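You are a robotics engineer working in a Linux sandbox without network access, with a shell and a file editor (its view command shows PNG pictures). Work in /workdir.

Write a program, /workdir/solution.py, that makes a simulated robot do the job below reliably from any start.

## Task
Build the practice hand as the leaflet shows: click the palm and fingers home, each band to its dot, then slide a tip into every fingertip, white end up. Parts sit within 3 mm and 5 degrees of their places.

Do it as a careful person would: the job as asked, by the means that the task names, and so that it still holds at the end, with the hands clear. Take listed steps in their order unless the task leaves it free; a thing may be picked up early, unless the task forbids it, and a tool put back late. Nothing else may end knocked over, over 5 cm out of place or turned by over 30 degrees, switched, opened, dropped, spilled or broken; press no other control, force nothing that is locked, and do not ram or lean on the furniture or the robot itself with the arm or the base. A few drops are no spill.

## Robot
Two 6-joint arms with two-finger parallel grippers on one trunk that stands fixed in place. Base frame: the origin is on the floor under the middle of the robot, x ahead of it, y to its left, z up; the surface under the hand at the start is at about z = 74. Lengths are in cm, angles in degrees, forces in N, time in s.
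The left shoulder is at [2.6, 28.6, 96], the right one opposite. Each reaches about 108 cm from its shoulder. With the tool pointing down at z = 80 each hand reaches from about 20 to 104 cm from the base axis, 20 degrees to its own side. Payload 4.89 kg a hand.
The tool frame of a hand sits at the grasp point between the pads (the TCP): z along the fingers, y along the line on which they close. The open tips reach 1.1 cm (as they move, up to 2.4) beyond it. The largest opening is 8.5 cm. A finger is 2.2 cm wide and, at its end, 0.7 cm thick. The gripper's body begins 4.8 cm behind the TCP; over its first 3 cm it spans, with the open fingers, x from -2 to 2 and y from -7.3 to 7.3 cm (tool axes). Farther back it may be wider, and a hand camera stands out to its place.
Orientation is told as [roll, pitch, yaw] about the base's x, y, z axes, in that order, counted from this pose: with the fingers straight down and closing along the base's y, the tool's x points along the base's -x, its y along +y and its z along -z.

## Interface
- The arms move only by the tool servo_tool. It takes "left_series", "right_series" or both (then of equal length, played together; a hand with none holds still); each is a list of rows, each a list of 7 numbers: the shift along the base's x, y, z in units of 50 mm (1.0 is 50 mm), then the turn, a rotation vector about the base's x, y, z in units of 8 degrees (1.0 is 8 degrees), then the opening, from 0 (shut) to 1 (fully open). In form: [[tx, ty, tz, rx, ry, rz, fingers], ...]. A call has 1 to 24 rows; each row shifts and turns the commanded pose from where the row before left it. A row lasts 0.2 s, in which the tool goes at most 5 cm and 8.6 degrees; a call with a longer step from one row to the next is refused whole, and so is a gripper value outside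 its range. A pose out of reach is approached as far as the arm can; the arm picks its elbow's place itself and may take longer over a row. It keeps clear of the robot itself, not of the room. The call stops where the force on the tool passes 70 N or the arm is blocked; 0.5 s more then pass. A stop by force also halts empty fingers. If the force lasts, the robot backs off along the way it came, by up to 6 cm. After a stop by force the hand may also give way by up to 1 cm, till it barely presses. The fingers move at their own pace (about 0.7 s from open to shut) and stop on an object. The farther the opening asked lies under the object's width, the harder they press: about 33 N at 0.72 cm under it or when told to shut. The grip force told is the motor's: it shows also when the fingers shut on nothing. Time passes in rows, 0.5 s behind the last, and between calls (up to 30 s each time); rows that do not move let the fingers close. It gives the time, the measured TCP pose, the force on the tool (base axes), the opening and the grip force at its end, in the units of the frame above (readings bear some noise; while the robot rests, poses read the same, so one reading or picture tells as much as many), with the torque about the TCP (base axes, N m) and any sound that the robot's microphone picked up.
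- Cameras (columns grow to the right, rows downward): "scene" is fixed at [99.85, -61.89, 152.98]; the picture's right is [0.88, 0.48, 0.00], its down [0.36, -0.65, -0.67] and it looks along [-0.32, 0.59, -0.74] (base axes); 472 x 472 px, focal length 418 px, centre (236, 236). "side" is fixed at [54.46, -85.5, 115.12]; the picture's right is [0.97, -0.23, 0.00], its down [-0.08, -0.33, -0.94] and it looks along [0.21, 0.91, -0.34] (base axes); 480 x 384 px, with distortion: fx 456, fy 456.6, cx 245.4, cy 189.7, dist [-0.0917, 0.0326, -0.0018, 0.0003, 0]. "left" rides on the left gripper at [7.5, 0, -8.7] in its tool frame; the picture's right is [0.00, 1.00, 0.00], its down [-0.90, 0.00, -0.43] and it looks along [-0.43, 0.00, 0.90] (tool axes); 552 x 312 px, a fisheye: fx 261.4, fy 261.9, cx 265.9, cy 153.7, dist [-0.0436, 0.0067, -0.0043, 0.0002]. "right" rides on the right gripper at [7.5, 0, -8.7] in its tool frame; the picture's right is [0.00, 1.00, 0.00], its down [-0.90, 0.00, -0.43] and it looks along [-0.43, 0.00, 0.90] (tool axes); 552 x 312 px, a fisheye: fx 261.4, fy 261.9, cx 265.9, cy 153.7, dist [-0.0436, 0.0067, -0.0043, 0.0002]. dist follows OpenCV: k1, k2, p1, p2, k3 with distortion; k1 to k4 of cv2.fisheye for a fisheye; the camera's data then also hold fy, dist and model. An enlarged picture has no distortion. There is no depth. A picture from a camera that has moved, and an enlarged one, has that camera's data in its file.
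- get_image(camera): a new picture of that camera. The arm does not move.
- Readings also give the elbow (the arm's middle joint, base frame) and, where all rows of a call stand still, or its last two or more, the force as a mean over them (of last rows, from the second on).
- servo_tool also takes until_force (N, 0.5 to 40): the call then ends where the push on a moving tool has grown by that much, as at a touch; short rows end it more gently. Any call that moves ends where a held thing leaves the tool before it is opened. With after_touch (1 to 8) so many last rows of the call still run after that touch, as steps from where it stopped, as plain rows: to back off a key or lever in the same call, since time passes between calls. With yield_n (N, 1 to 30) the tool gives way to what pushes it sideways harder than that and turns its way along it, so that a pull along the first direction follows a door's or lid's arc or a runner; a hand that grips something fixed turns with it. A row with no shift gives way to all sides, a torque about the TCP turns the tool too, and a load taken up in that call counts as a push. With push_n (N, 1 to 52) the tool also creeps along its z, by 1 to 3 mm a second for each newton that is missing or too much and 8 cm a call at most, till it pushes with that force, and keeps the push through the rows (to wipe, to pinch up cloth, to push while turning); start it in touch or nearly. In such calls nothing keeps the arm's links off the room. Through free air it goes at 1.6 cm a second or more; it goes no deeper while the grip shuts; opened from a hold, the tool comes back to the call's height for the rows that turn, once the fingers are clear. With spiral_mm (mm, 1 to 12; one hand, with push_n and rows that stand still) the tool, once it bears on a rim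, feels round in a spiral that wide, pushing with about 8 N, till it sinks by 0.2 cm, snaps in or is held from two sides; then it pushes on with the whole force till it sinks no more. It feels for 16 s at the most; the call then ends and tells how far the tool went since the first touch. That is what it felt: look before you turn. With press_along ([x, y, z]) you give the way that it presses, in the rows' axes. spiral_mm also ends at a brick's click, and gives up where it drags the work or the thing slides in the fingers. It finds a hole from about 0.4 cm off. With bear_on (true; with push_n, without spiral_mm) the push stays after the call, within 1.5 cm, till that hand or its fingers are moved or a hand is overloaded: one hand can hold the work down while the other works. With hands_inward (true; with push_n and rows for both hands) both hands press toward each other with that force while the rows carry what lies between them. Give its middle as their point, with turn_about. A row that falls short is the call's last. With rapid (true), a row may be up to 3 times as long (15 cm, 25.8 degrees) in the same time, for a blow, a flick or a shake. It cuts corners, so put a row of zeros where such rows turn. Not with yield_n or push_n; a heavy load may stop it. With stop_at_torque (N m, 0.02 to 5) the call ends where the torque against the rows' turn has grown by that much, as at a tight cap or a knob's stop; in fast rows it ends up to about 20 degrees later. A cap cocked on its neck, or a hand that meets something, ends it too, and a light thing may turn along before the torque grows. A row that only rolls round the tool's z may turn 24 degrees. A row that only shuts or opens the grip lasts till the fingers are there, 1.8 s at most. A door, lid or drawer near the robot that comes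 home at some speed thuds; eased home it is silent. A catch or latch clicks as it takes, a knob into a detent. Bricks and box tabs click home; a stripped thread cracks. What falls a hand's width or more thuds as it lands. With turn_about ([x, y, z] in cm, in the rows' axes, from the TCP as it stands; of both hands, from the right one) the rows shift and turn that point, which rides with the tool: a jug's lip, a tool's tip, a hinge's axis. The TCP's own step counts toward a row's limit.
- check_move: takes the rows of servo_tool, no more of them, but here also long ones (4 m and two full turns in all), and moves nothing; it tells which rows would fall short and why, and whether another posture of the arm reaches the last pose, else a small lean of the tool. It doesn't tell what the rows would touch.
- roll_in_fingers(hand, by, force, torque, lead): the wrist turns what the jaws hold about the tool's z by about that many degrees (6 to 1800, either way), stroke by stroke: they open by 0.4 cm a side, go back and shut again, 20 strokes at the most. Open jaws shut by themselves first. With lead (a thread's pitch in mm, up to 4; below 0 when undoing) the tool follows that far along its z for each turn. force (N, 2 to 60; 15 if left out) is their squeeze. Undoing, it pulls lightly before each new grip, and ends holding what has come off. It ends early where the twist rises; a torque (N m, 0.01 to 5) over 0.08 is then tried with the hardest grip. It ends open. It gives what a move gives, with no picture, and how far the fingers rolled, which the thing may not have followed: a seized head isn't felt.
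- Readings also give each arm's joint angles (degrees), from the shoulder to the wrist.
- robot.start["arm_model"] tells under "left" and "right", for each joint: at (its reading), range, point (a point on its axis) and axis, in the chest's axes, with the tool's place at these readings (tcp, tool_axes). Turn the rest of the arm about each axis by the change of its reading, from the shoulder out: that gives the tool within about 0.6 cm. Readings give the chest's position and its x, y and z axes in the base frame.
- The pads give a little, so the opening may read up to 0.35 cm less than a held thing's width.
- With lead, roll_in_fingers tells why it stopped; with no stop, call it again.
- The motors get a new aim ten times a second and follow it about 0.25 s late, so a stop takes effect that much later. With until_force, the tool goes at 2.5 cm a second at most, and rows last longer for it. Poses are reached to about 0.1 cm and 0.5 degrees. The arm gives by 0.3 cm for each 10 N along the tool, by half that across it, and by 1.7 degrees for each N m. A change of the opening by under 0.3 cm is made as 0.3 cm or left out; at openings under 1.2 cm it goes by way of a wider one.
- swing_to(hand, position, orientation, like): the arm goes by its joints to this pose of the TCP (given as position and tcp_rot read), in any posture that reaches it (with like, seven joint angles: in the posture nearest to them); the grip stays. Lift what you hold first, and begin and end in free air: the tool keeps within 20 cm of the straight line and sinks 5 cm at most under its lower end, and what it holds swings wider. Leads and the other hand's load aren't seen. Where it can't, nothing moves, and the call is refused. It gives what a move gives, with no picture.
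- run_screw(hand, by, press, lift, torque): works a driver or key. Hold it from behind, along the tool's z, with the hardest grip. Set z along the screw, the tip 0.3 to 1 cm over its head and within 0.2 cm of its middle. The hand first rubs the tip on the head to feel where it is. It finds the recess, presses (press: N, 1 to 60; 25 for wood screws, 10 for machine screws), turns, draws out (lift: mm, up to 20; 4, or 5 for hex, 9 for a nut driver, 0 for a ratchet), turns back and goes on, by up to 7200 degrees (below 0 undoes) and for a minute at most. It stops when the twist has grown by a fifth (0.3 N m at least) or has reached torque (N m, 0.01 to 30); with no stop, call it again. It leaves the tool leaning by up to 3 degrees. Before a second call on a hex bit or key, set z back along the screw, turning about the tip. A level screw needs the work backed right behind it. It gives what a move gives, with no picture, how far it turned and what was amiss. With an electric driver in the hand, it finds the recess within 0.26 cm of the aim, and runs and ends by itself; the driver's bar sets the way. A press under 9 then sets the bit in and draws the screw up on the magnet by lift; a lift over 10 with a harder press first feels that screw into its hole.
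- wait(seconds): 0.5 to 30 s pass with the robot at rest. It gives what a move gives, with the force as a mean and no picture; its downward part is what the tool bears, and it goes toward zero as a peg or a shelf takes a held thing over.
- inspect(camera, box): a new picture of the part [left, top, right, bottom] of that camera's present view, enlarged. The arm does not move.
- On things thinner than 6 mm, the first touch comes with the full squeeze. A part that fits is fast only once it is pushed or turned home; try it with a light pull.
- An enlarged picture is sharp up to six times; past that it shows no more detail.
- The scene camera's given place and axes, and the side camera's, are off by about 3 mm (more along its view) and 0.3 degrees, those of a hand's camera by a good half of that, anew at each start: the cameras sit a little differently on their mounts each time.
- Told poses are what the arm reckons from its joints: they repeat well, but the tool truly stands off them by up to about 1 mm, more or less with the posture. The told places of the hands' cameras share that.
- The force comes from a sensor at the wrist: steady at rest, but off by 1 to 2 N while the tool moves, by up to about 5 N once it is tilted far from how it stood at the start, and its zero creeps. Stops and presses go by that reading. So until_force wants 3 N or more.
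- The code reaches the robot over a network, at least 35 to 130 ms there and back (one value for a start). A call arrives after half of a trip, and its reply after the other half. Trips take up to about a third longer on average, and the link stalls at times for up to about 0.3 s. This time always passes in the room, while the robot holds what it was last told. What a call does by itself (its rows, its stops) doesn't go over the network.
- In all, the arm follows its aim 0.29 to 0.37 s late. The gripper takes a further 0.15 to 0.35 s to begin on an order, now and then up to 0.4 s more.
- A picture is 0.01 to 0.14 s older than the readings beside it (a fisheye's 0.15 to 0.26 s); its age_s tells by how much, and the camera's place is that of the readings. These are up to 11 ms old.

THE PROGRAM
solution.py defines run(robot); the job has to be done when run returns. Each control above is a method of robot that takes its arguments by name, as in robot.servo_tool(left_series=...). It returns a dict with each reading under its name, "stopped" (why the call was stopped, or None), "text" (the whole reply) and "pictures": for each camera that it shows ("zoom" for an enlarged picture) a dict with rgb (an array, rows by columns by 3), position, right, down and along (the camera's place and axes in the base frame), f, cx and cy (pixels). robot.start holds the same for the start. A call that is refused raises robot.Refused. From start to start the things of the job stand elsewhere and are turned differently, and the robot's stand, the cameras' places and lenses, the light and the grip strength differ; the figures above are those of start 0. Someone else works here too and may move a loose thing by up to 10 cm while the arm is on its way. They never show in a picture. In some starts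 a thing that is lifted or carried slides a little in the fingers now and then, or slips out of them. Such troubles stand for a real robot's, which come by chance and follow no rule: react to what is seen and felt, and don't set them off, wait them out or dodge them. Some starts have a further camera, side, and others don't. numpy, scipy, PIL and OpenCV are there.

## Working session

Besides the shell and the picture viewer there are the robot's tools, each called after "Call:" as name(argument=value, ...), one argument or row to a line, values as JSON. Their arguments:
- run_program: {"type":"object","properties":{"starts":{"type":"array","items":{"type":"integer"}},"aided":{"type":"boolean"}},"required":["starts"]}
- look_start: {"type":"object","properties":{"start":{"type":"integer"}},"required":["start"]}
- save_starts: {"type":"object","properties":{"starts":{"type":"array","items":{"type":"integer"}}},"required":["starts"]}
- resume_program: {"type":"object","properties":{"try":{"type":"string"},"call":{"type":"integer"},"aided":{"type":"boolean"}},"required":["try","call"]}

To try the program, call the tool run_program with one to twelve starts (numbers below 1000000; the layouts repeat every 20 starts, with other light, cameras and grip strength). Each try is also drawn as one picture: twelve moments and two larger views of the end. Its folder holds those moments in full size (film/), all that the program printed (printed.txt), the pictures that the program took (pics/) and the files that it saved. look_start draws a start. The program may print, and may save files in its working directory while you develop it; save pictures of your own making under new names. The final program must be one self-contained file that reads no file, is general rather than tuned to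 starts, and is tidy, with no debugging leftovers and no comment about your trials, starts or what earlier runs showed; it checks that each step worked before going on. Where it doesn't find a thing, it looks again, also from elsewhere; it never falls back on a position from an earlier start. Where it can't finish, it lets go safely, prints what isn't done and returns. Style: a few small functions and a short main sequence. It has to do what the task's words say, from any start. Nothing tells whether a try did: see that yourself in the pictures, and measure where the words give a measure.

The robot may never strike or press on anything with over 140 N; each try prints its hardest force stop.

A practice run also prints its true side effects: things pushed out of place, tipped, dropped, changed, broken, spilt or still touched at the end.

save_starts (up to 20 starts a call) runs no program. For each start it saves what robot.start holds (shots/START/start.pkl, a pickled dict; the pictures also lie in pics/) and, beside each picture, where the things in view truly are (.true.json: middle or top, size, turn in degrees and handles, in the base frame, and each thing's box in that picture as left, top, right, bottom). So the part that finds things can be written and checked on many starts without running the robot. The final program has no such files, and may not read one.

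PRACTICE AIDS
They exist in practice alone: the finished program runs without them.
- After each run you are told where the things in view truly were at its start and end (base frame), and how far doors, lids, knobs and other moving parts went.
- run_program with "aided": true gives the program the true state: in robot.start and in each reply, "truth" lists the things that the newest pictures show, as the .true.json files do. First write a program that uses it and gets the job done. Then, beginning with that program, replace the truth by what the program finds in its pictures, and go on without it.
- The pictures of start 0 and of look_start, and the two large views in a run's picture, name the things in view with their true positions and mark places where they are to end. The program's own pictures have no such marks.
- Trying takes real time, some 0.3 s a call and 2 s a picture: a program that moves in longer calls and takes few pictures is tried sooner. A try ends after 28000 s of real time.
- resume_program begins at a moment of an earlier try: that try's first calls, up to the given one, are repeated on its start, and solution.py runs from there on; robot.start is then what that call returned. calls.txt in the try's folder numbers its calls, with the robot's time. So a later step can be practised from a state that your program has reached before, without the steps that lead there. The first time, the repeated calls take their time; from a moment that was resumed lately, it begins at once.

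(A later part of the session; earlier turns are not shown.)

View /workdir/v/a.png

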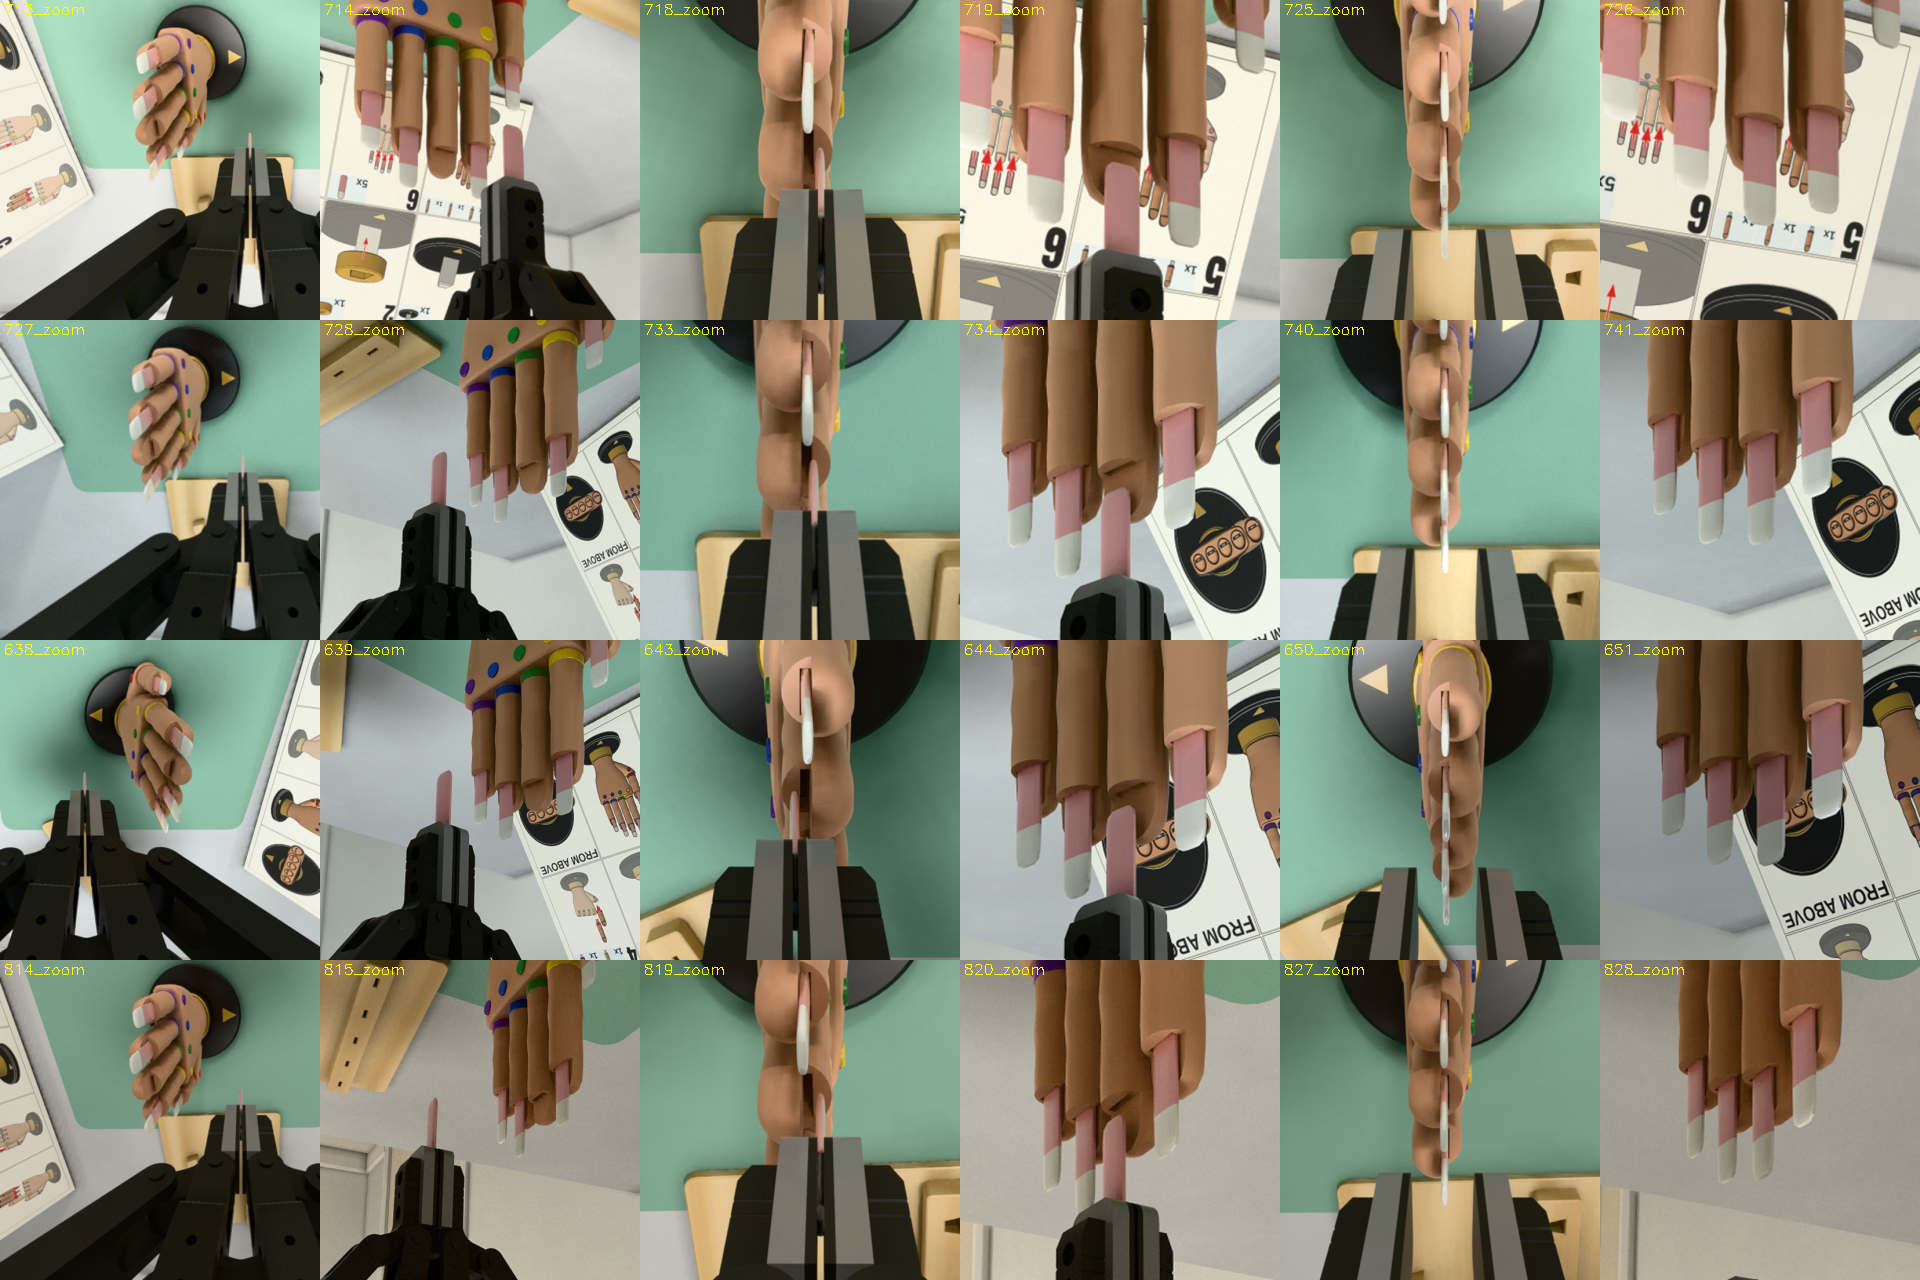

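View /workdir/runs/063_start298/film.png

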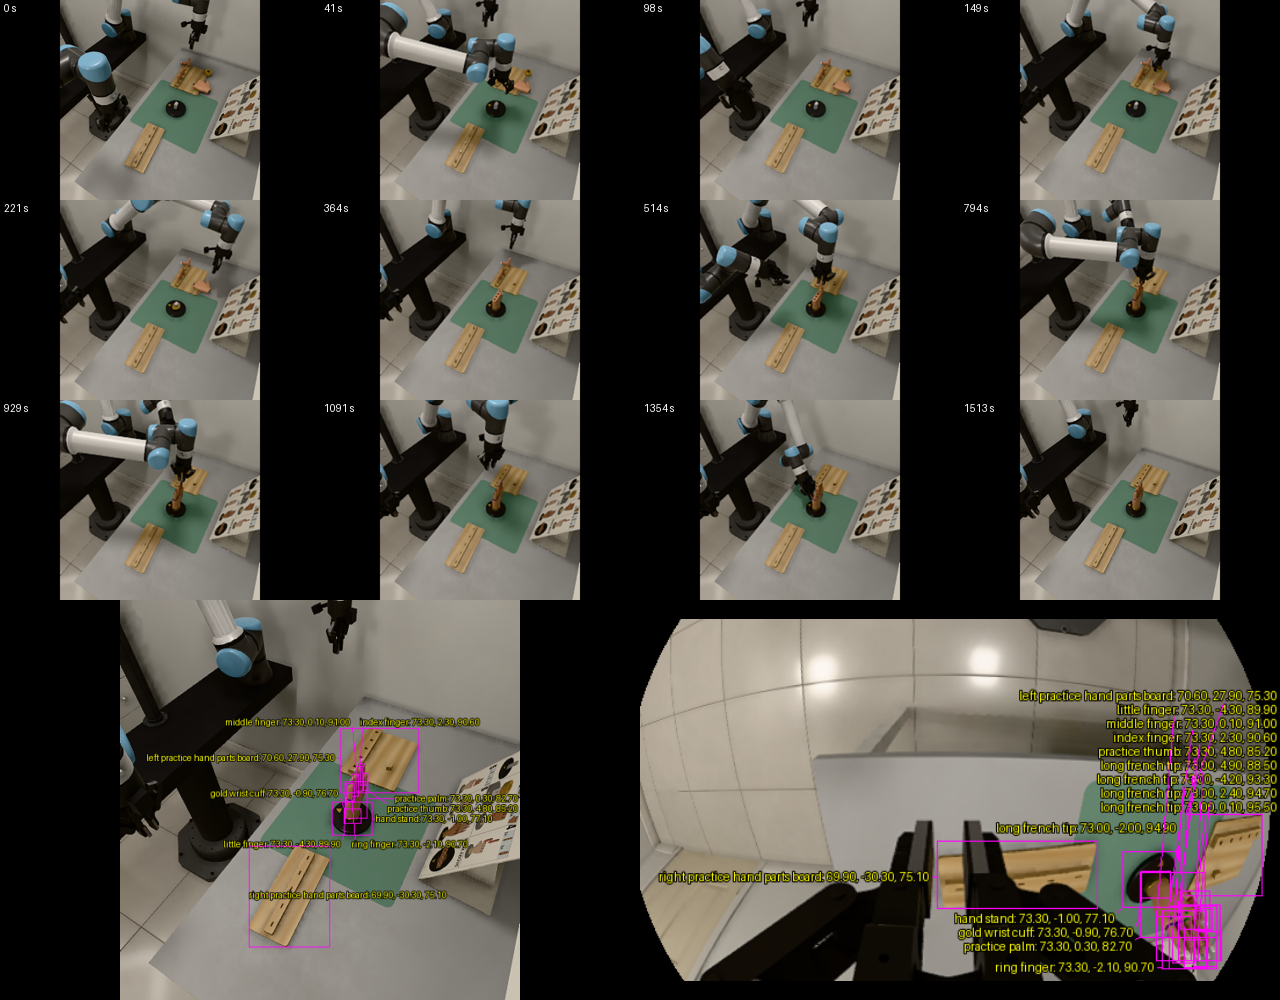

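```bash
cd /workdir; sed -n 1,620p solution.py
```

```text
"""Builds the practice hand: cuff, palm, fingers and tips.

Parts are found by fitting their shapes to the hand cameras' pictures. Each is picked up, passed between the hands
until one has a grip that can build it in, lined up by both cameras, pushed home by force and then looked at.
"""
import collections
import copy
import functools
import itertools

import cv2
import numpy as np
from scipy.spatial import KDTree
from scipy.spatial.transform import Rotation

# ---------------------------------------------------------------- poses (4 x 4, cm)

X, Y, Z = np.eye(3)


def unit(v):
    v = np.asarray(v, float)
    return v / np.maximum(np.linalg.norm(v, axis=-1, keepdims=True), 1e-12)


def pose(rotation, position):
    T = np.eye(4)
    T[:3, :3], T[:3, 3] = rotation, position
    return T


def shift(*v):
    return pose(np.eye(3), np.ravel(v))


def turn(axis, degrees):
    return pose(Rotation.from_rotvec(unit(axis) * np.radians(degrees)).as_matrix(), 0)


def inverse(T):
    return pose(T[:3, :3].T, -T[:3, :3].T @ T[:3, 3])


def apply(T, points):
    return np.asarray(points, float) @ T[:3, :3].T + T[:3, 3]


def gap(A, B):
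    """The shift and the turn (a rotation vector in degrees) that lead from pose A to pose B."""
    return B[:3, 3] - A[:3, 3], Rotation.from_matrix(B[:3, :3] @ A[:3, :3].T).as_rotvec(degrees=True)


def nudge(T, step, spin):
    """Pose T shifted, and turned about its own origin, in base axes."""
    return pose(Rotation.from_rotvec(spin, degrees=True).as_matrix() @ T[:3, :3], T[:3, 3] + step)


def size(v):
    return float(np.linalg.norm(v))


def heading(v):
    return float(np.degrees(np.arctan2(v[1], v[0])))


def angle(a, b):
    return float(np.degrees(np.arccos(np.clip(unit(a) @ unit(b), -1, 1))))


def best_of(scored, count):
    """The items with the highest scores, from pairs (score, item)."""
    return [item for _, item in sorted(scored, key=lambda pair: -pair[0])[:count]]


DOWN = turn(Y, 180)


# ---------------------------------------------------------------- shapes


def oval(rx, ry, z, x=0.0, y=0.0, power=2.0, corners=32):
    """An ellipse; a higher power makes it squarer."""
    a = np.arange(corners) * 2 * np.pi / corners
    c, s = np.cos(a), np.sin(a)
    return np.c_[x + rx * np.sign(c) * abs(c) ** (2 / power), y + ry * np.sign(s) * abs(s) ** (2 / power),
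                 np.full(corners, z)]


def slab(rx, ry, z, corner, x=0.0, y=0.0):
    """A rectangle with round corners."""
    quarter = np.repeat(np.arange(4), 4)
    a = np.radians(90 * quarter + np.tile([0, 30, 60, 90], 4))
    hub = np.array([[1, 1], [-1, 1], [-1, -1], [1, -1]])[quarter] * [rx - corner, ry - corner]
    return np.c_[hub + corner * np.c_[np.cos(a), np.sin(a)] + [x, y], np.full(16, z)]


def key(outline, z, grow=0.0, x=0.0, y=0.0):
    """The trapezoid of a keyed peg or socket; its wide side faces the front (-x)."""
    front, back, depth = outline
    slope = (front - back) / 2 / depth
    wide = front / 2 + grow * (np.hypot(1, slope) + slope)
    narrow = back / 2 + grow * (np.hypot(1, slope) - slope)
    d = depth / 2 + grow
    return np.array([[-d, wide, z], [-d, -wide, z], [d, -narrow, z], [d, narrow, z]]) + [x, y, 0]


def scatter(triangles, count):
    """Points spread evenly over triangles, with the normals there."""
    a, b, c = triangles.transpose(1, 0, 2)
    normals = np.cross(b - a, c - a)
    area = np.cumsum(np.linalg.norm(normals, axis=1))
    steps = np.arange(count) + 0.5
    k = np.searchsorted(area, steps / count * area[-1])
    u, v = np.sqrt(steps * 0.7549 % 1)[:, None], (steps * 0.5698 % 1)[:, None]
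    return a[k] + u * (b - a)[k] + u * v * (c - b)[k], unit(normals[k])


class Shape:
    """Solids, each a colour and a stack of rings, and marks on them, each a closed line and the way it faces."""

    def __init__(self, solids, marks=()):
        edges, self.faces = [], {}
        for colour, rings in solids:
            rings = np.array(rings, float)
            ends = [np.broadcast_to(r.mean(0), r.shape)[None] for r in (rings[0], rings[-1])]
            a = np.concatenate([ends[0], rings, ends[1]])
            b = np.roll(a, -1, 1)
            normals = unit(np.cross(b[1:] - a[:-1], a[1:] - b[:-1]))
            around = np.stack([a[1:-1], b[1:-1], normals[:-1], normals[1:]], 2)
            along = np.stack([a[1:-2], a[2:-1], normals[1:-1], np.roll(normals, 1, 1)[1:-1]], 2)
            edges += [around.reshape(-1, 4, 3), along.reshape(-1, 4, 3)]
            faces = np.r_[np.stack([a[:-1], b[:-1], b[1:]], 2)[1:], np.stack([a[:-1], b[1:], a[1:]], 2)[:-1]]
            self.faces[colour] = np.r_[self.faces.get(colour, np.zeros((0, 3, 3))), faces.reshape(-1, 3, 3)]
        count = sum(map(len, edges))
        for line, facing in marks:
            facing = np.broadcast_to(unit(facing), line.shape)
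            edges.append(np.stack([line, np.roll(line, -1, 0), facing, facing], 1))
        self.edges, self.triangles = np.concatenate(edges), np.concatenate(list(self.faces.values()))
        self.marked = np.arange(len(self.edges)) >= count
        self.sharp = self.marked | ((self.edges[:, 2] * self.edges[:, 3]).sum(1) < 0.8)
        self.corners, self.colours = self.edges[:, 0], [colour for colour in self.faces if colour != "white"]
        self.middle = (self.corners.min(0) + self.corners.max(0)) / 2
        self.radius = np.linalg.norm(self.corners - self.middle, axis=1).max()

    def skin(self):
        """Points all over the surface and along the sharp edges."""
        a, b, c = self.triangles.transpose(1, 0, 2)
        area = np.linalg.norm(np.cross(b - a, c - a), axis=1).sum() / 2
        ridges = self.edges[self.sharp & ~self.marked, :2]
        lines = [np.linspace(p, q, int(size(q - p) / 0.25) + 1, endpoint=False) for p, q in ridges]
        return np.concatenate([scatter(self.triangles, int(area * 6))[0], *lines])

    def probes(self):
        """For each colour, open points of the surface that show it, with their normals."""
        found = {}
        for colour, faces in self.faces.items():
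            points, normals = scatter(faces, 90)
            bare = [not self.hides(p + 20 * n, p[None], 0.03)[0] for p, n in zip(points, normals)]
            found[colour] = points[bare], normals[bare]
        return found

    def heart(self):
        """The middle of the part that has the most telling colour."""
        return self.probes[self.colours[-1]][0].mean(0)

    def squashed(self, centre, axis, factor):
        """This shape as a grip leaves it: narrower along an axis."""
        def squash(points):
            return points - (1 - factor) * ((points - centre) @ axis)[..., None] * axis

        shape = copy.copy(self)
        shape.edges = np.concatenate([squash(self.edges[:, :2]), self.edges[:, 2:]], 1)
        shape.triangles = squash(self.triangles)
        shape.probes = {colour: (squash(points), normals) for colour, (points, normals) in self.probes.items()}
        return shape

    def hides(self, eye, points, slack):
        """Which of the points lie behind this shape by more than their slack, seen from the eye."""
        a, b, c = (self.triangles - eye).transpose(1, 0, 2)
        normal = np.cross(b - a, c - a)
        front = (normal * a).sum(1) < -1e-9
        a, b, c, normal = a[front], b[front], c[front], normal[front]
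        rays = unit(points - eye)
        inside = (rays @ np.cross(a, b).T <= 0) & (rays @ np.cross(b, c).T <= 0) & (rays @ np.cross(c, a).T <= 0)
        i, j = np.nonzero(inside)
        depth = (normal[j] * a[j]).sum(1) / np.minimum((normal[j] * rays[i]).sum(1), -1e-12)
        behind = depth < (np.linalg.norm(points - eye, axis=1) - slack)[i]
        return np.isin(np.arange(len(points)), i[behind])


# ---------------------------------------------------------------- pictures

COLOURS = {  # hue from, to; saturation from, to; brightness from, to
    "skin": (15, 30, 0.2, 0.85, 0.12, 2), "wood": (31, 52, 0.15, 0.66, 0.15, 2), "gold": (33, 52, 0.6, 1, 0.15, 2),
    "pink": (-20, 15, 0.18, 0.65, 0.2, 2), "white": (-30, 330, 0, 0.22, 0.3, 2), "mat": (100, 190, 0.13, 0.7, 0.2, 2),
    "red": (-15, 10, 0.62, 1, 0.12, 2), "yellow": (42, 66, 0.6, 1, 0.2, 2), "green": (85, 140, 0.45, 1, 0.08, 2),
    "blue": (205, 245, 0.45, 1, 0.1, 2), "purple": (258, 305, 0.4, 1, 0.1, 2),
}


def camera_pose(picture):
    axes = np.array([picture["right"], picture["down"], picture["along"]]).T
    return pose(Rotation.from_matrix(axes).as_matrix(), picture["position"])


def fisheye_pixels(lens, points):
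    """Where points, given in the camera's frame, show in its plain picture."""
    off = np.maximum(np.hypot(points[:, 0], points[:, 1]), 1e-9)
    t = np.arctan2(off, points[:, 2])
    bent = t * (1 + sum(k * t ** (2 * i + 2) for i, k in enumerate(lens["dist"])))
    return points[:, :2] * (bent / off)[:, None] * [lens["f"], lens["fy"]] + [lens["cx"], lens["cy"]]


def colour_cast(rgb):
    """The tint of the grey that fills most of a picture beside the green mat."""
    pixels = rgb[::4, ::4].reshape(-1, 3).astype(float)
    tint = np.log(pixels[(pixels.min(1) > 50) & (pixels.max(1) < 250)])
    tint -= tint.mean(1, keepdims=True)
    cast = np.zeros(3)
    for limit in (0.25, 0.12, 0.06, 0.04):
        near = (np.ptp(tint - cast, axis=1) < limit) & (tint[:, 1] < 0.06)
        if near.sum() > 200:
            cast = np.median(tint[near], 0)
    return np.exp(cast)


class View:
    """An enlarged picture with the pose of its camera."""

    def __init__(self, picture, camera, cast):
        self.pose = camera
        self.focal, self.centre = picture["f"], np.array([picture["cx"], picture["cy"]]) - 0.5
        self.image = cv2.GaussianBlur(picture["rgb"].astype(np.float32), (0, 0), 0.8)
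        self.cast, self.masks = cast, {}
        self.open = np.pad(np.ones(np.array(self.image.shape[:2]) - 10, np.uint8), 5)

    def without(self, bodies):
        """This view with what some convex bodies, each given by its corners, cover left out."""
        view = copy.copy(self)
        view.open = self.open.copy()
        for corners in bodies:
            if apply(inverse(self.pose), corners)[:, 2].min() > 0.5:
                cv2.fillConvexPoly(view.open, cv2.convexHull(self.project(corners).astype(np.int32)), 0)
        return view

    def project(self, points):
        q = apply(inverse(self.pose), points)
        return q[..., :2] / np.maximum(q[..., 2:], 1e-3) * self.focal + self.centre

    def cells(self, points):
        pixels = np.clip(self.project(points) + 0.5, 0, np.array(self.open.shape[::-1]) - 1).astype(int)
        return pixels[..., 1], pixels[..., 0]

    def shows(self, points):
        return self.open[self.cells(points)] > 0

    def mask(self, *colours):
        """How far each pixel has one of these colours, from 0 to 1."""
        if colours == ("gloss",):  # it looks anything from black to white, but never like the mat
            return 1 - self.mask("mat")
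        if colours not in self.masks:
            hsv = cv2.cvtColor(self.image / np.float32(255 * self.cast), cv2.COLOR_RGB2HSV)
            hsv[..., 0] = (hsv[..., 0] + 30) % 360 - 30 - 3.5 * (self.image[..., 0] > 250)  # glare turns it yellow
            inside = [cv2.inRange(hsv, COLOURS[colour][::2], COLOURS[colour][1::2]) for colour in colours]
            self.masks[colours] = cv2.GaussianBlur(np.any(inside, 0).astype(np.float32), (0, 0), 1.0)
        return self.masks[colours]

    def read(self, colour, points):
        """The mask of a colour at these points; nan where the picture does not show them."""
        cells = self.cells(points)
        return np.where(self.open[cells] > 0, self.mask(colour)[cells], np.nan)

    def nearness(self, colour, points):
        """How near to a colour the points show: 1 on it, 0 from a centimetre off."""
        pixels = cv2.distanceTransform(np.uint8(self.mask(colour) * self.open < 0.4), cv2.DIST_L2, 3)
        off = pixels[self.cells(points)] / self.focal * np.linalg.norm(points - self.pose[:3, 3], axis=1)
        return np.maximum(1 - off, 0) * self.shows(points)


def visible(points, camera, others):
    """Which of the points no other thing (shape, pose) hides from a camera."""
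    seen = np.ones(len(points), bool)
    for shape, T in others:
        seen[seen] = ~shape.hides(apply(inverse(T), camera[:3, 3]), apply(inverse(T), points[seen]), 0.05)
    return seen


def colour_shares(shape, T, views, others=(), shifts=np.zeros((1, 3)), white=False):
    """For each colour of a shape at pose T, and each of several shifts: the share of it that shows that colour."""
    shares = []
    for colour in shape.faces if white else shape.colours:
        points, normals = apply(T, shape.probes[colour][0]), shape.probes[colour][1] @ T[:3, :3].T
        hits = count = np.zeros(len(shifts))
        for view in views:
            facing = points[normals @ unit(view.pose[:3, 3] - points.mean(0) - shifts.mean(0)) > 0.3]
            values = view.read(colour, facing[visible(facing, view.pose, others)] + shifts[:, None])
            hits, count = hits + np.nansum(values, 1), count + np.where(np.isnan(values), 0.2, 1).sum(1)
        shares.append((hits + 1) / (count + 2))
    return np.array(shares)


def colour_match(*arguments, **options):
    """The colour shares as one figure for each shift."""
    return np.exp(np.log(colour_shares(*arguments, **options)).mean(0))


def outline(shape, T, view, others, rim_only):
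    """Points on the edges of a shape that a view should show, with the edges' directions in the picture."""
    eye, edges = apply(inverse(T), view.pose[:3, 3]), shape.edges
    one, two = (edges[:, 2:] * unit(eye - edges[:, :1])).sum(2).T
    edges, marked = (a[(one * two < 0) | (shape.sharp & (np.maximum(one, two) > 0.15) & (not rim_only))]
                     for a in (edges, shape.marked))
    line = np.diff(view.project(apply(T, edges[:, :2])), axis=1)[:, 0]
    length = np.minimum(np.linalg.norm(line, axis=1), 2000)
    ends = np.cumsum(length)
    places = np.arange(2, ends[-1], max(5, ends[-1] / 500))
    k = np.searchsorted(ends, places)
    local = edges[k, 1] + ((ends[k] - places) / length[k])[:, None] * (edges[k, 0] - edges[k, 1])
    points = apply(T, local)
    seen = view.shows(points) & ~shape.hides(eye, local, np.where(marked[k], 0.25, 0.1))
    seen[seen] = visible(points[seen], view.pose, others)
    return points[seen], unit(line[k][seen])


def sample(image, pixels):
    """An image's values at a grid of pixels."""
    values = cv2.remap(image, pixels.astype(np.float32), None, cv2.INTER_LINEAR, borderMode=cv2.BORDER_REPLICATE)
    return np.atleast_3d(values)


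def edge_match(shape, T, view, others, shifts):
    """For each of several shifts of a shape at pose T: how well its outline lies on edges in a view."""
    points, tangents = outline(shape, T, view, others, False)
    if not len(points):
        return np.zeros(len(shifts))
< truncated lines 339-346 >
...t_edges(image, pixels, tangents, reach):
    """How far the nearest strong edge lies across each tangent, in pixels, and how clear it is."""
    step = max(1.0, reach / 10)
    across = np.arange(-int(reach / step) - 2, int(reach / step) + 3) * step
    normals, profile = tangents @ [[0, 1], [-1, 0]], 0
    for along in (-2, 0, 2):
        profile += sample(image, (pixels + along * tangents)[:, None] + across[:, None] * normals[:, None]) / 3
    slope = np.linalg.norm(profile[:, 2:] - profile[:, :-2], axis=2)
    before, here, after, across = slope[:, :-2], slope[:, 1:-1], slope[:, 2:], across[2:-2]
    clear = np.where((here >= before) & (here > after) & (here > 4), np.minimum(here / 25, 1), 0)
    best = np.arange(len(pixels)), (np.sqrt(clear) * np.exp(-1.5 * (across / reach) ** 2)).argmax(1)
    between = 0.5 * (before - after)[best] / np.minimum((before - 2 * here + after)[best], -1e-6)
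    return normals, across[best[1]] + step * np.clip(between, -0.5, 0.5), clear[best]


def fit(shape, T, views, reaches, spread=(1.0, 10.0), others=(), by_colour=False, calibrate=False):
    """Move a shape from pose T until its edges lie on those in the views; gives the pose and the share that do.

    reaches: how far to look for edges in each round (cm).
    spread: how far it may have to move and turn, in its own axes.
    by_colour: go by the outline of its colours.
    calibrate: also correct the camera's pose in all views alike.
    Each picture may also slide a little by itself, since the arm's readings are not exact.
    """
    mount = [0.12, 0.12, 0.35, 0.12, 0.12, 0.12] if calibrate else [1e-6] * 6
    sigma = np.r_[np.repeat(spread, 6 // len(spread)), mount, [0.025] * 2 * len(views)]
    moved, share = np.zeros(len(sigma)), 0.0
    for reach in reaches:
        rows = []
        for i, view in enumerate(views):
            points, tangents = outline(shape, T, view, others, by_colour)
            if len(points):
                q, own = apply(inverse(view.pose), points), slice(12 + 2 * i, 14 + 2 * i)
                scale = view.focal / q[:, 2].mean()
                pixels, span = view.project(points) + scale * moved[own], max(2.5, reach * scale)
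                image = 40 * view.mask(*shape.colours) if by_colour else view.image
                normals, off, clear = nearest_edges(image, pixels, tangents, span)
                local = np.c_[normals * view.focal, -(normals * (pixels - view.centre)).sum(1)] / q[:, 2:]
                pull, lever = local @ view.pose[:3, :3].T @ T[:3, :3], apply(inverse(T), points) - shape.middle
                J = np.zeros((len(q), len(sigma)))
                J[:, :12] = np.c_[pull, np.radians(np.cross(lever, pull)), -local, -np.radians(np.cross(q, local))]
                J[:, own] = scale * normals
                rows.append((J * 4 / span, off * 4 / span, clear))
        if not rows:
            return T, 0.0
        (J, off, clear), change = map(np.concatenate, zip(*rows)), np.zeros(len(sigma))
        for _ in range(8):
            weight = clear / (1 + (off - J @ change) ** 2) / 6
            stiffness = J.T @ (J * weight[:, None]) + np.diag(sigma ** -2)
            change = np.linalg.solve(stiffness, J.T @ (weight * off) - moved / sigma ** 2)
        moved += change
        T = T @ nudge(shift(shape.middle), change[:3], change[3:6]) @ shift(-shape.middle)
        for view in views if calibrate else ():
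            view.pose = view.pose @ nudge(np.eye(4), change[6:9], change[9:12])
        share = float(np.sum(np.sqrt(clear) / (1 + ((off - J @ change) / 2) ** 4)) / max(len(off), 30))
    return T, share


COARSE, FINE = (1.0, 0.7, 0.5, 0.35), (0.25, 0.18, 0.12, 0.08, 0.05)


def resting(shape, tilt, level):
    """The pose of a shape, tilted so, that rests at a level with its heart over the origin."""
    return shift(*-apply(tilt, shape.heart)[:2], level - apply(tilt, shape.corners)[:, 2].min()) @ tilt


def guesses(shape, rests, views, area, count, yaws=range(0, 360, 12), step=0.5, rise=0.0):
    """The poses, from a grid over an area (x from, to, y from, to), at which the views show a shape's colours best."""
    grid = np.mgrid[area[0]:area[1]:step, area[2]:area[3]:step, 0:rise + 0.1:0.8].reshape(3, -1).T
    found = []
    for rest in rests:
        votes = sum(view.nearness(shape.colours[-1], grid + apply(rest, shape.heart)) for view in views)
        shifts = grid[votes > (0.7 if rise else 0.45) * max(votes.max(), 1)]
        for yaw in yaws if len(shifts) else ():
            scores = colour_match(shape, turn(Z, yaw) @ rest, views, shifts=shifts, white=True)
            found.append((scores.max(), shift(shifts[scores.argmax()]) @ turn(Z, yaw) @ rest))
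    chosen = []
    for T in best_of(found, len(found)):
        if len(chosen) < count and all(size(gap(T, other)[0]) > 4 or size(gap(T, other)[1]) > 25 for other in chosen):
            chosen.append(T)
    return chosen


# ---------------------------------------------------------------- the kit (cm; z up as built, the front faces -x)

POST_KEY, PEG_KEY = (2.81, 1.68, 1.8), (1.1, 0.66, 0.9)
SOCKETS = {"thumb": (0, 5.8, 5.2), "index": (0, 3.3, 9.8), "middle": (0, 1.1, 9.8),
           "ring": (0, -1.1, 9.8), "little": (0, -3.3, 9.8)}
FINGERS = {"thumb": ("red", 5.8, 1.02), "index": ("yellow", 7.4, 0.9), "middle": ("green", 8.2, 0.9),
           "ring": ("blue", 7.6, 0.875), "little": ("purple", 6.0, 0.85)}  # band, length, radius
RUBBER = ("palm", *FINGERS)
NAIL_BED, BED_LENGTH, SLOT_WIDTH, SLOT_DEPTH = -0.175, 1.5, 0.245, 0.8
TIP_ORDER = ["thumb", "little", "index", "ring", "middle"]  # the lowest first, so that no tip stands in the way


def stand_shape():
    disc = [oval(r, r, z, corners=48) for r, z in [(6.2, 0), (6.2, 1.3), (5.9, 1.6)]]
    post = [key(POST_KEY, 1.6), key(POST_KEY, 6.0), key(POST_KEY, 6.2, -0.2)]
    arrow = np.array([[-5.5, 0, 1.62], [-3.8, -0.9, 1.62], [-3.8, 0.9, 1.62]])
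    return Shape([("gloss", disc), ("white", post)], [(arrow, Z)])


def cuff_shape():
    rings = [oval(2.3 - cut, 3.0 - cut, z) for cut, z in [(0.15, 0), (0, 0.15), (0, 2.05), (0.15, 2.2)]]
    lead_in = [(key(POST_KEY, 0, 0.185), -Z), (key(POST_KEY, 0.15, 0.035), -Z)]
    return Shape([("gold", rings)], [(key(POST_KEY, 2.2, 0.085), Z), *lead_in])


def finger_shape(band, length, radius):
    """A finger with its keyed peg, its coloured collar, and the flat nail bed with the slot at its foot."""
    def ring(z, part, flat):
        edge = np.arccos(max(-1, NAIL_BED / (part * radius)))
        a = np.r_[np.linspace(-edge, edge, 15), np.linspace(edge, 2 * np.pi - edge, 11)[1:-1]]
        points = np.c_[part * radius * np.cos(a), part * radius * np.sin(a), np.full(len(a), z)]
        return np.maximum(points, [NAIL_BED if flat else -9, -9, -9])

    step = length - BED_LENGTH
    shaft = [(0.57, 1.017), (0.245 * length, 0.963), (0.39 * length, 1.033), (0.51 * length, 0.958),
             (0.6 * length, 0.978), (step, 0.966)]
    end = [(step + 0.002, 0.966), (length - 0.86, 0.92), (length - 0.53, 0.845), (length - 0.23, 0.68),
           (length - 0.03, 0.33)]
    body = [ring(*r, False) for r in shaft] + [ring(*r, True) for r in end]
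    collar = [oval(radius + 0.02, radius + 0.02, z, corners=24) for z in (0, 0.57)]
    peg = [key(PEG_KEY, -1.4, -0.12), key(PEG_KEY, -1.28), key(PEG_KEY, 0)]
    slot = key((1.15, 1.15, SLOT_WIDTH), step, x=NAIL_BED - SLOT_WIDTH / 2)
    shape = Shape([("skin", body), (band, collar), ("white", peg)], [(slot, Z)])
    upright = np.ptp(shape.faces[band][..., 2], axis=1) > 0
    shape.faces[band] = shape.faces[band][upright]  # the collar's ends do not have its colour
    return shape


def palm_shape():
    body = [oval(rx, ry, z, power=power) for z, rx, ry, power in [
        (0, 1.9, 2.6, 2.2), (1.2, 1.9, 2.65, 2.2), (2.6, 1.85, 3.0, 2.3), (4.2, 1.75, 3.8, 2.6), (6.2, 1.6, 4.25, 3.0),
        (8.2, 1.45, 4.5, 3.6), (9.6, 1.28, 4.56, 4.5), (9.8, 1.1, 4.36, 4.6)]]
    lobe = [oval(rx, ry, z, y=y, corners=24) for z, rx, ry, y in [
        (1.2, 0.9, 0.65, 2.13), (2.4, 1.47, 1.67, 2.93), (3.65, 1.45, 1.95, 4.22), (4.64, 1.35, 1.68, 5.34),
        (5.2, 1.15, 1.15, 5.8)]]
    marks = [(key(PEG_KEY, z - sunk, 0.143 - sunk, x, y), Z) for x, y, z in SOCKETS.values() for sunk in (0, 0.12)]
    return Shape([("skin", body), ("skin", lobe)], marks + [(key(POST_KEY, 0, 0.235), -Z)])


def tip_shape():
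    def rings(*sizes):
        return [oval(0.085 * ry / 0.55, ry, z, power=3.0, corners=16) for z, ry in sizes]

    return Shape([("pink", rings((0, 0.37), (0.2, 0.55), (2.8, 0.55))),
                  ("white", rings((2.8, 0.55), (3.54, 0.55), (3.89, 0.455), (4, 0.27)))])


def board_shape(depth, rack, extras=()):
    """A parts board with its rack (x, half depth, height) and whatever else stands on it."""
    x, half, height = rack
    plate, rail = [slab(depth / 2, 13, z, 0.8) for z in (0, 0.8)], [slab(half, 12.2, z, 0.3, x) for z in (0.8, height)]
    return Shape([("wood", rings) for rings in (plate, rail, *extras)])


PALM_PEG = [key((2.7, 1.62, 1.73), z, grow, 5, -4) for z, grow in [(0.8, 0), (2.4, 0), (2.6, -0.2)]]
SHAPES = {"stand": stand_shape(), "cuff": cuff_shape(), "palm": palm_shape(), "tip": tip_shape(),
          "left board": board_shape(19.95, (-5.48, 1.6, 2.37), [PALM_PEG]),
          "right board": board_shape(10.95, (0, 1.2, 2.17)),
          **{name: finger_shape(*sizes) for name, sizes in FINGERS.items()}}


def shape_of(name):
    return SHAPES["tip" if name.startswith("tip") else name]


# ---------------------------------------------------------------- arms

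JOINT_LIMITS = np.array([[-100, 100], [-60, 100], [14, 160], [-60, 265], [22, 158], [-172, 172]])  # for planning
SLACK = 6  # how far past them a joint may have come to stand
WIDEST, TABLE = 8.5, 74.0  # the jaws' largest opening, the table's height


class Trouble(Exception):
    """A step did not work."""


class Lost(Trouble):
    """A search of the whole table did not find a part."""


def pad_reach(opening):
    """How far the pads reach beyond the TCP."""
    return 2.33 - 1.25 * (max(opening - 0.6, 0) / 7.9) ** 2.2


def hand_boxes(opening, shut_to=None):
    """The gripper as boxes (low corner, high corner) in the tool frame, with what its pads sweep as they shut."""
    shut_to = opening if shut_to is None else shut_to
    side, end, far = opening / 2, pad_reach(opening), pad_reach(shut_to)
    finger = np.array([[[-1.1, shut_to / 2, end - 3.75], [1.1, side + 0.7, far]],
                       [[-0.75, side + 0.7, end - 3.75], [0.75, side + 1.35, far - 0.6]],
                       [[-1.4, shut_to / 2 + 0.1, end - 5.3], [1.4, side + 3.1, far - 3.75]],
                       [[-1.85, side, end - 7], [1.85, min(side + 4.3, 7.3), far - 5.3]]])
    body = [[[-2, -4.1, -9.6], [2, 4.1, -4.8]], [[-1.85, -7.3, -9.6], [1.85, 7.3, end - 7]],
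            [[-3.8, -3.8, -28], [3.8, 3.8, -9.6]], [[-5.2, -1.6, -12.3], [9.3, 1.6, -7.9]]]
    return np.r_[finger, np.sort(finger * [1, -1, 1], axis=1), body]


def box_points(boxes, steps=2):
    """A lattice of points through each box."""
    lattice = np.array(list(itertools.product(np.linspace(0, 1, steps), repeat=3)))
    return boxes[:, :1] + lattice * (boxes[:, 1:] - boxes[:, :1])


def box_gap(boxes, T, points):
    """How far the nearest of the points is from boxes at pose T (below 0: inside), 5 at the most."""
    local = apply(inverse(T), points)
    local = local[((local > boxes.min((0, 1)) - 5) & (local < boxes.max((0, 1)) + 5)).all(1)].T
    outside = np.maximum(boxes[:, 0, :, None] - local, local - boxes[:, 1, :, None]).max(1)
    return float(outside.min(initial=5))


class Arm:
    """One arm: its readings, its reach, its moves and its camera."""

    def __init__(self, robot, side):
        self.robot, self.side = robot, side
        self.outward = 1 if side == "left" else -1
        model = robot.start["arm_model"][side]
        self.turning = [i for i, axis in enumerate(model["axis"]) if any(axis)]
        self.chest = pose(np.array(robot.start["chest axes"]).T, robot.start["chest position"])
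        self.home, self.pivots, self.axes = (np.array(model[k])[self.turning] for k in ("at", "point", "axis"))
        self.home_tool = pose(np.array(model["tool_axes"]).T, model["tcp"])
        self.parking = shift(45, 42 * self.outward, TABLE + 29) @ DOWN
        self.bias = np.zeros(3)  # brings this arm's readings in line with the other's
        self.lens_error, self.cast = np.eye(4), np.ones(3)
        self.holds = None  # the name of the part in the jaws
        self.in_hand, self.width = None, 0.0  # its pose in the tool frame, and its width between the pads
        self.heard = ""
        self.note(robot.start)
        self.grip = self.opening
        self.lens = robot.start["pictures"][side]
        self.mount = inverse(self.tool) @ camera_pose(self.lens)

    def note(self, reply):
        rpy = Rotation.from_euler("xyz", reply[self.side + "_tcp_rot"], degrees=True)
        self.tool = pose(rpy.as_matrix(), reply[self.side + "_position"] + self.bias) @ DOWN
        self.joints = np.array(reply[self.side + "_joint angles"])[self.turning]
        self.opening = reply[self.side + "_opening"]
        self.force = np.array(reply[self.side + "_ft_force"])
        self.heard += reply.get("text", "").partition("heard:")[2]
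        self.reply = reply

    def chain(self, joints):
        """The tool's pose and each joint's place and axis at these joint angles."""
        T, places, axes = self.chest, [], []
        for change, pivot, axis in zip(np.radians(joints - self.home), self.pivots, self.axes):
            places.append(apply(T, pivot))
            axes.append(T[:3, :3] @ axis)
            R = cv2.Rodrigues(axis * change)[0]
            T = T @ pose(R, pivot - R @ pivot)
        return T @ self.home_tool, np.array(places), np.array(axes)

    def spine(self, joints):
        """Points along the forearm and the wrist."""
        T, places, _ = self.chain(joints)
        corners = [*places[2:5], apply(T, [0, 0, -24.2]), places[5]]
        return np.concatenate([np.linspace(a, b, int(size(b - a) / 3) + 2) for a, b in zip(corners, corners[1:])])

    def posture(self, target, slack=0):
        """Joint angles that give the target pose within JOINT_LIMITS, widened by some slack, or None."""
        joints = self.home.copy()
        for _ in range(50):
            T, places, axes = self.chain(joints)
            step, spin = gap(T, target)
            if size(step) < 0.02 and size(spin) < 0.05:
                joints[5] = (joints[5] + 180) % 360 - 180
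                return joints if np.maximum(*(JOINT_LIMITS.T - joints) * [[1], [-1]]).max() < slack else None
            J = np.c_[np.radians(np.cross(axes, T[:3, 3] - places)), axes].T
            change = np.linalg.solve(J.T @ J + 1e-4 * np.eye(6), J.T @ np.r_[step, spin])
            joints[5] += change[5] / max(1, abs(change[5]) / 90)
            joints[:5] += change[:5] / max(1, abs(change[:5]).max() / 20)
```

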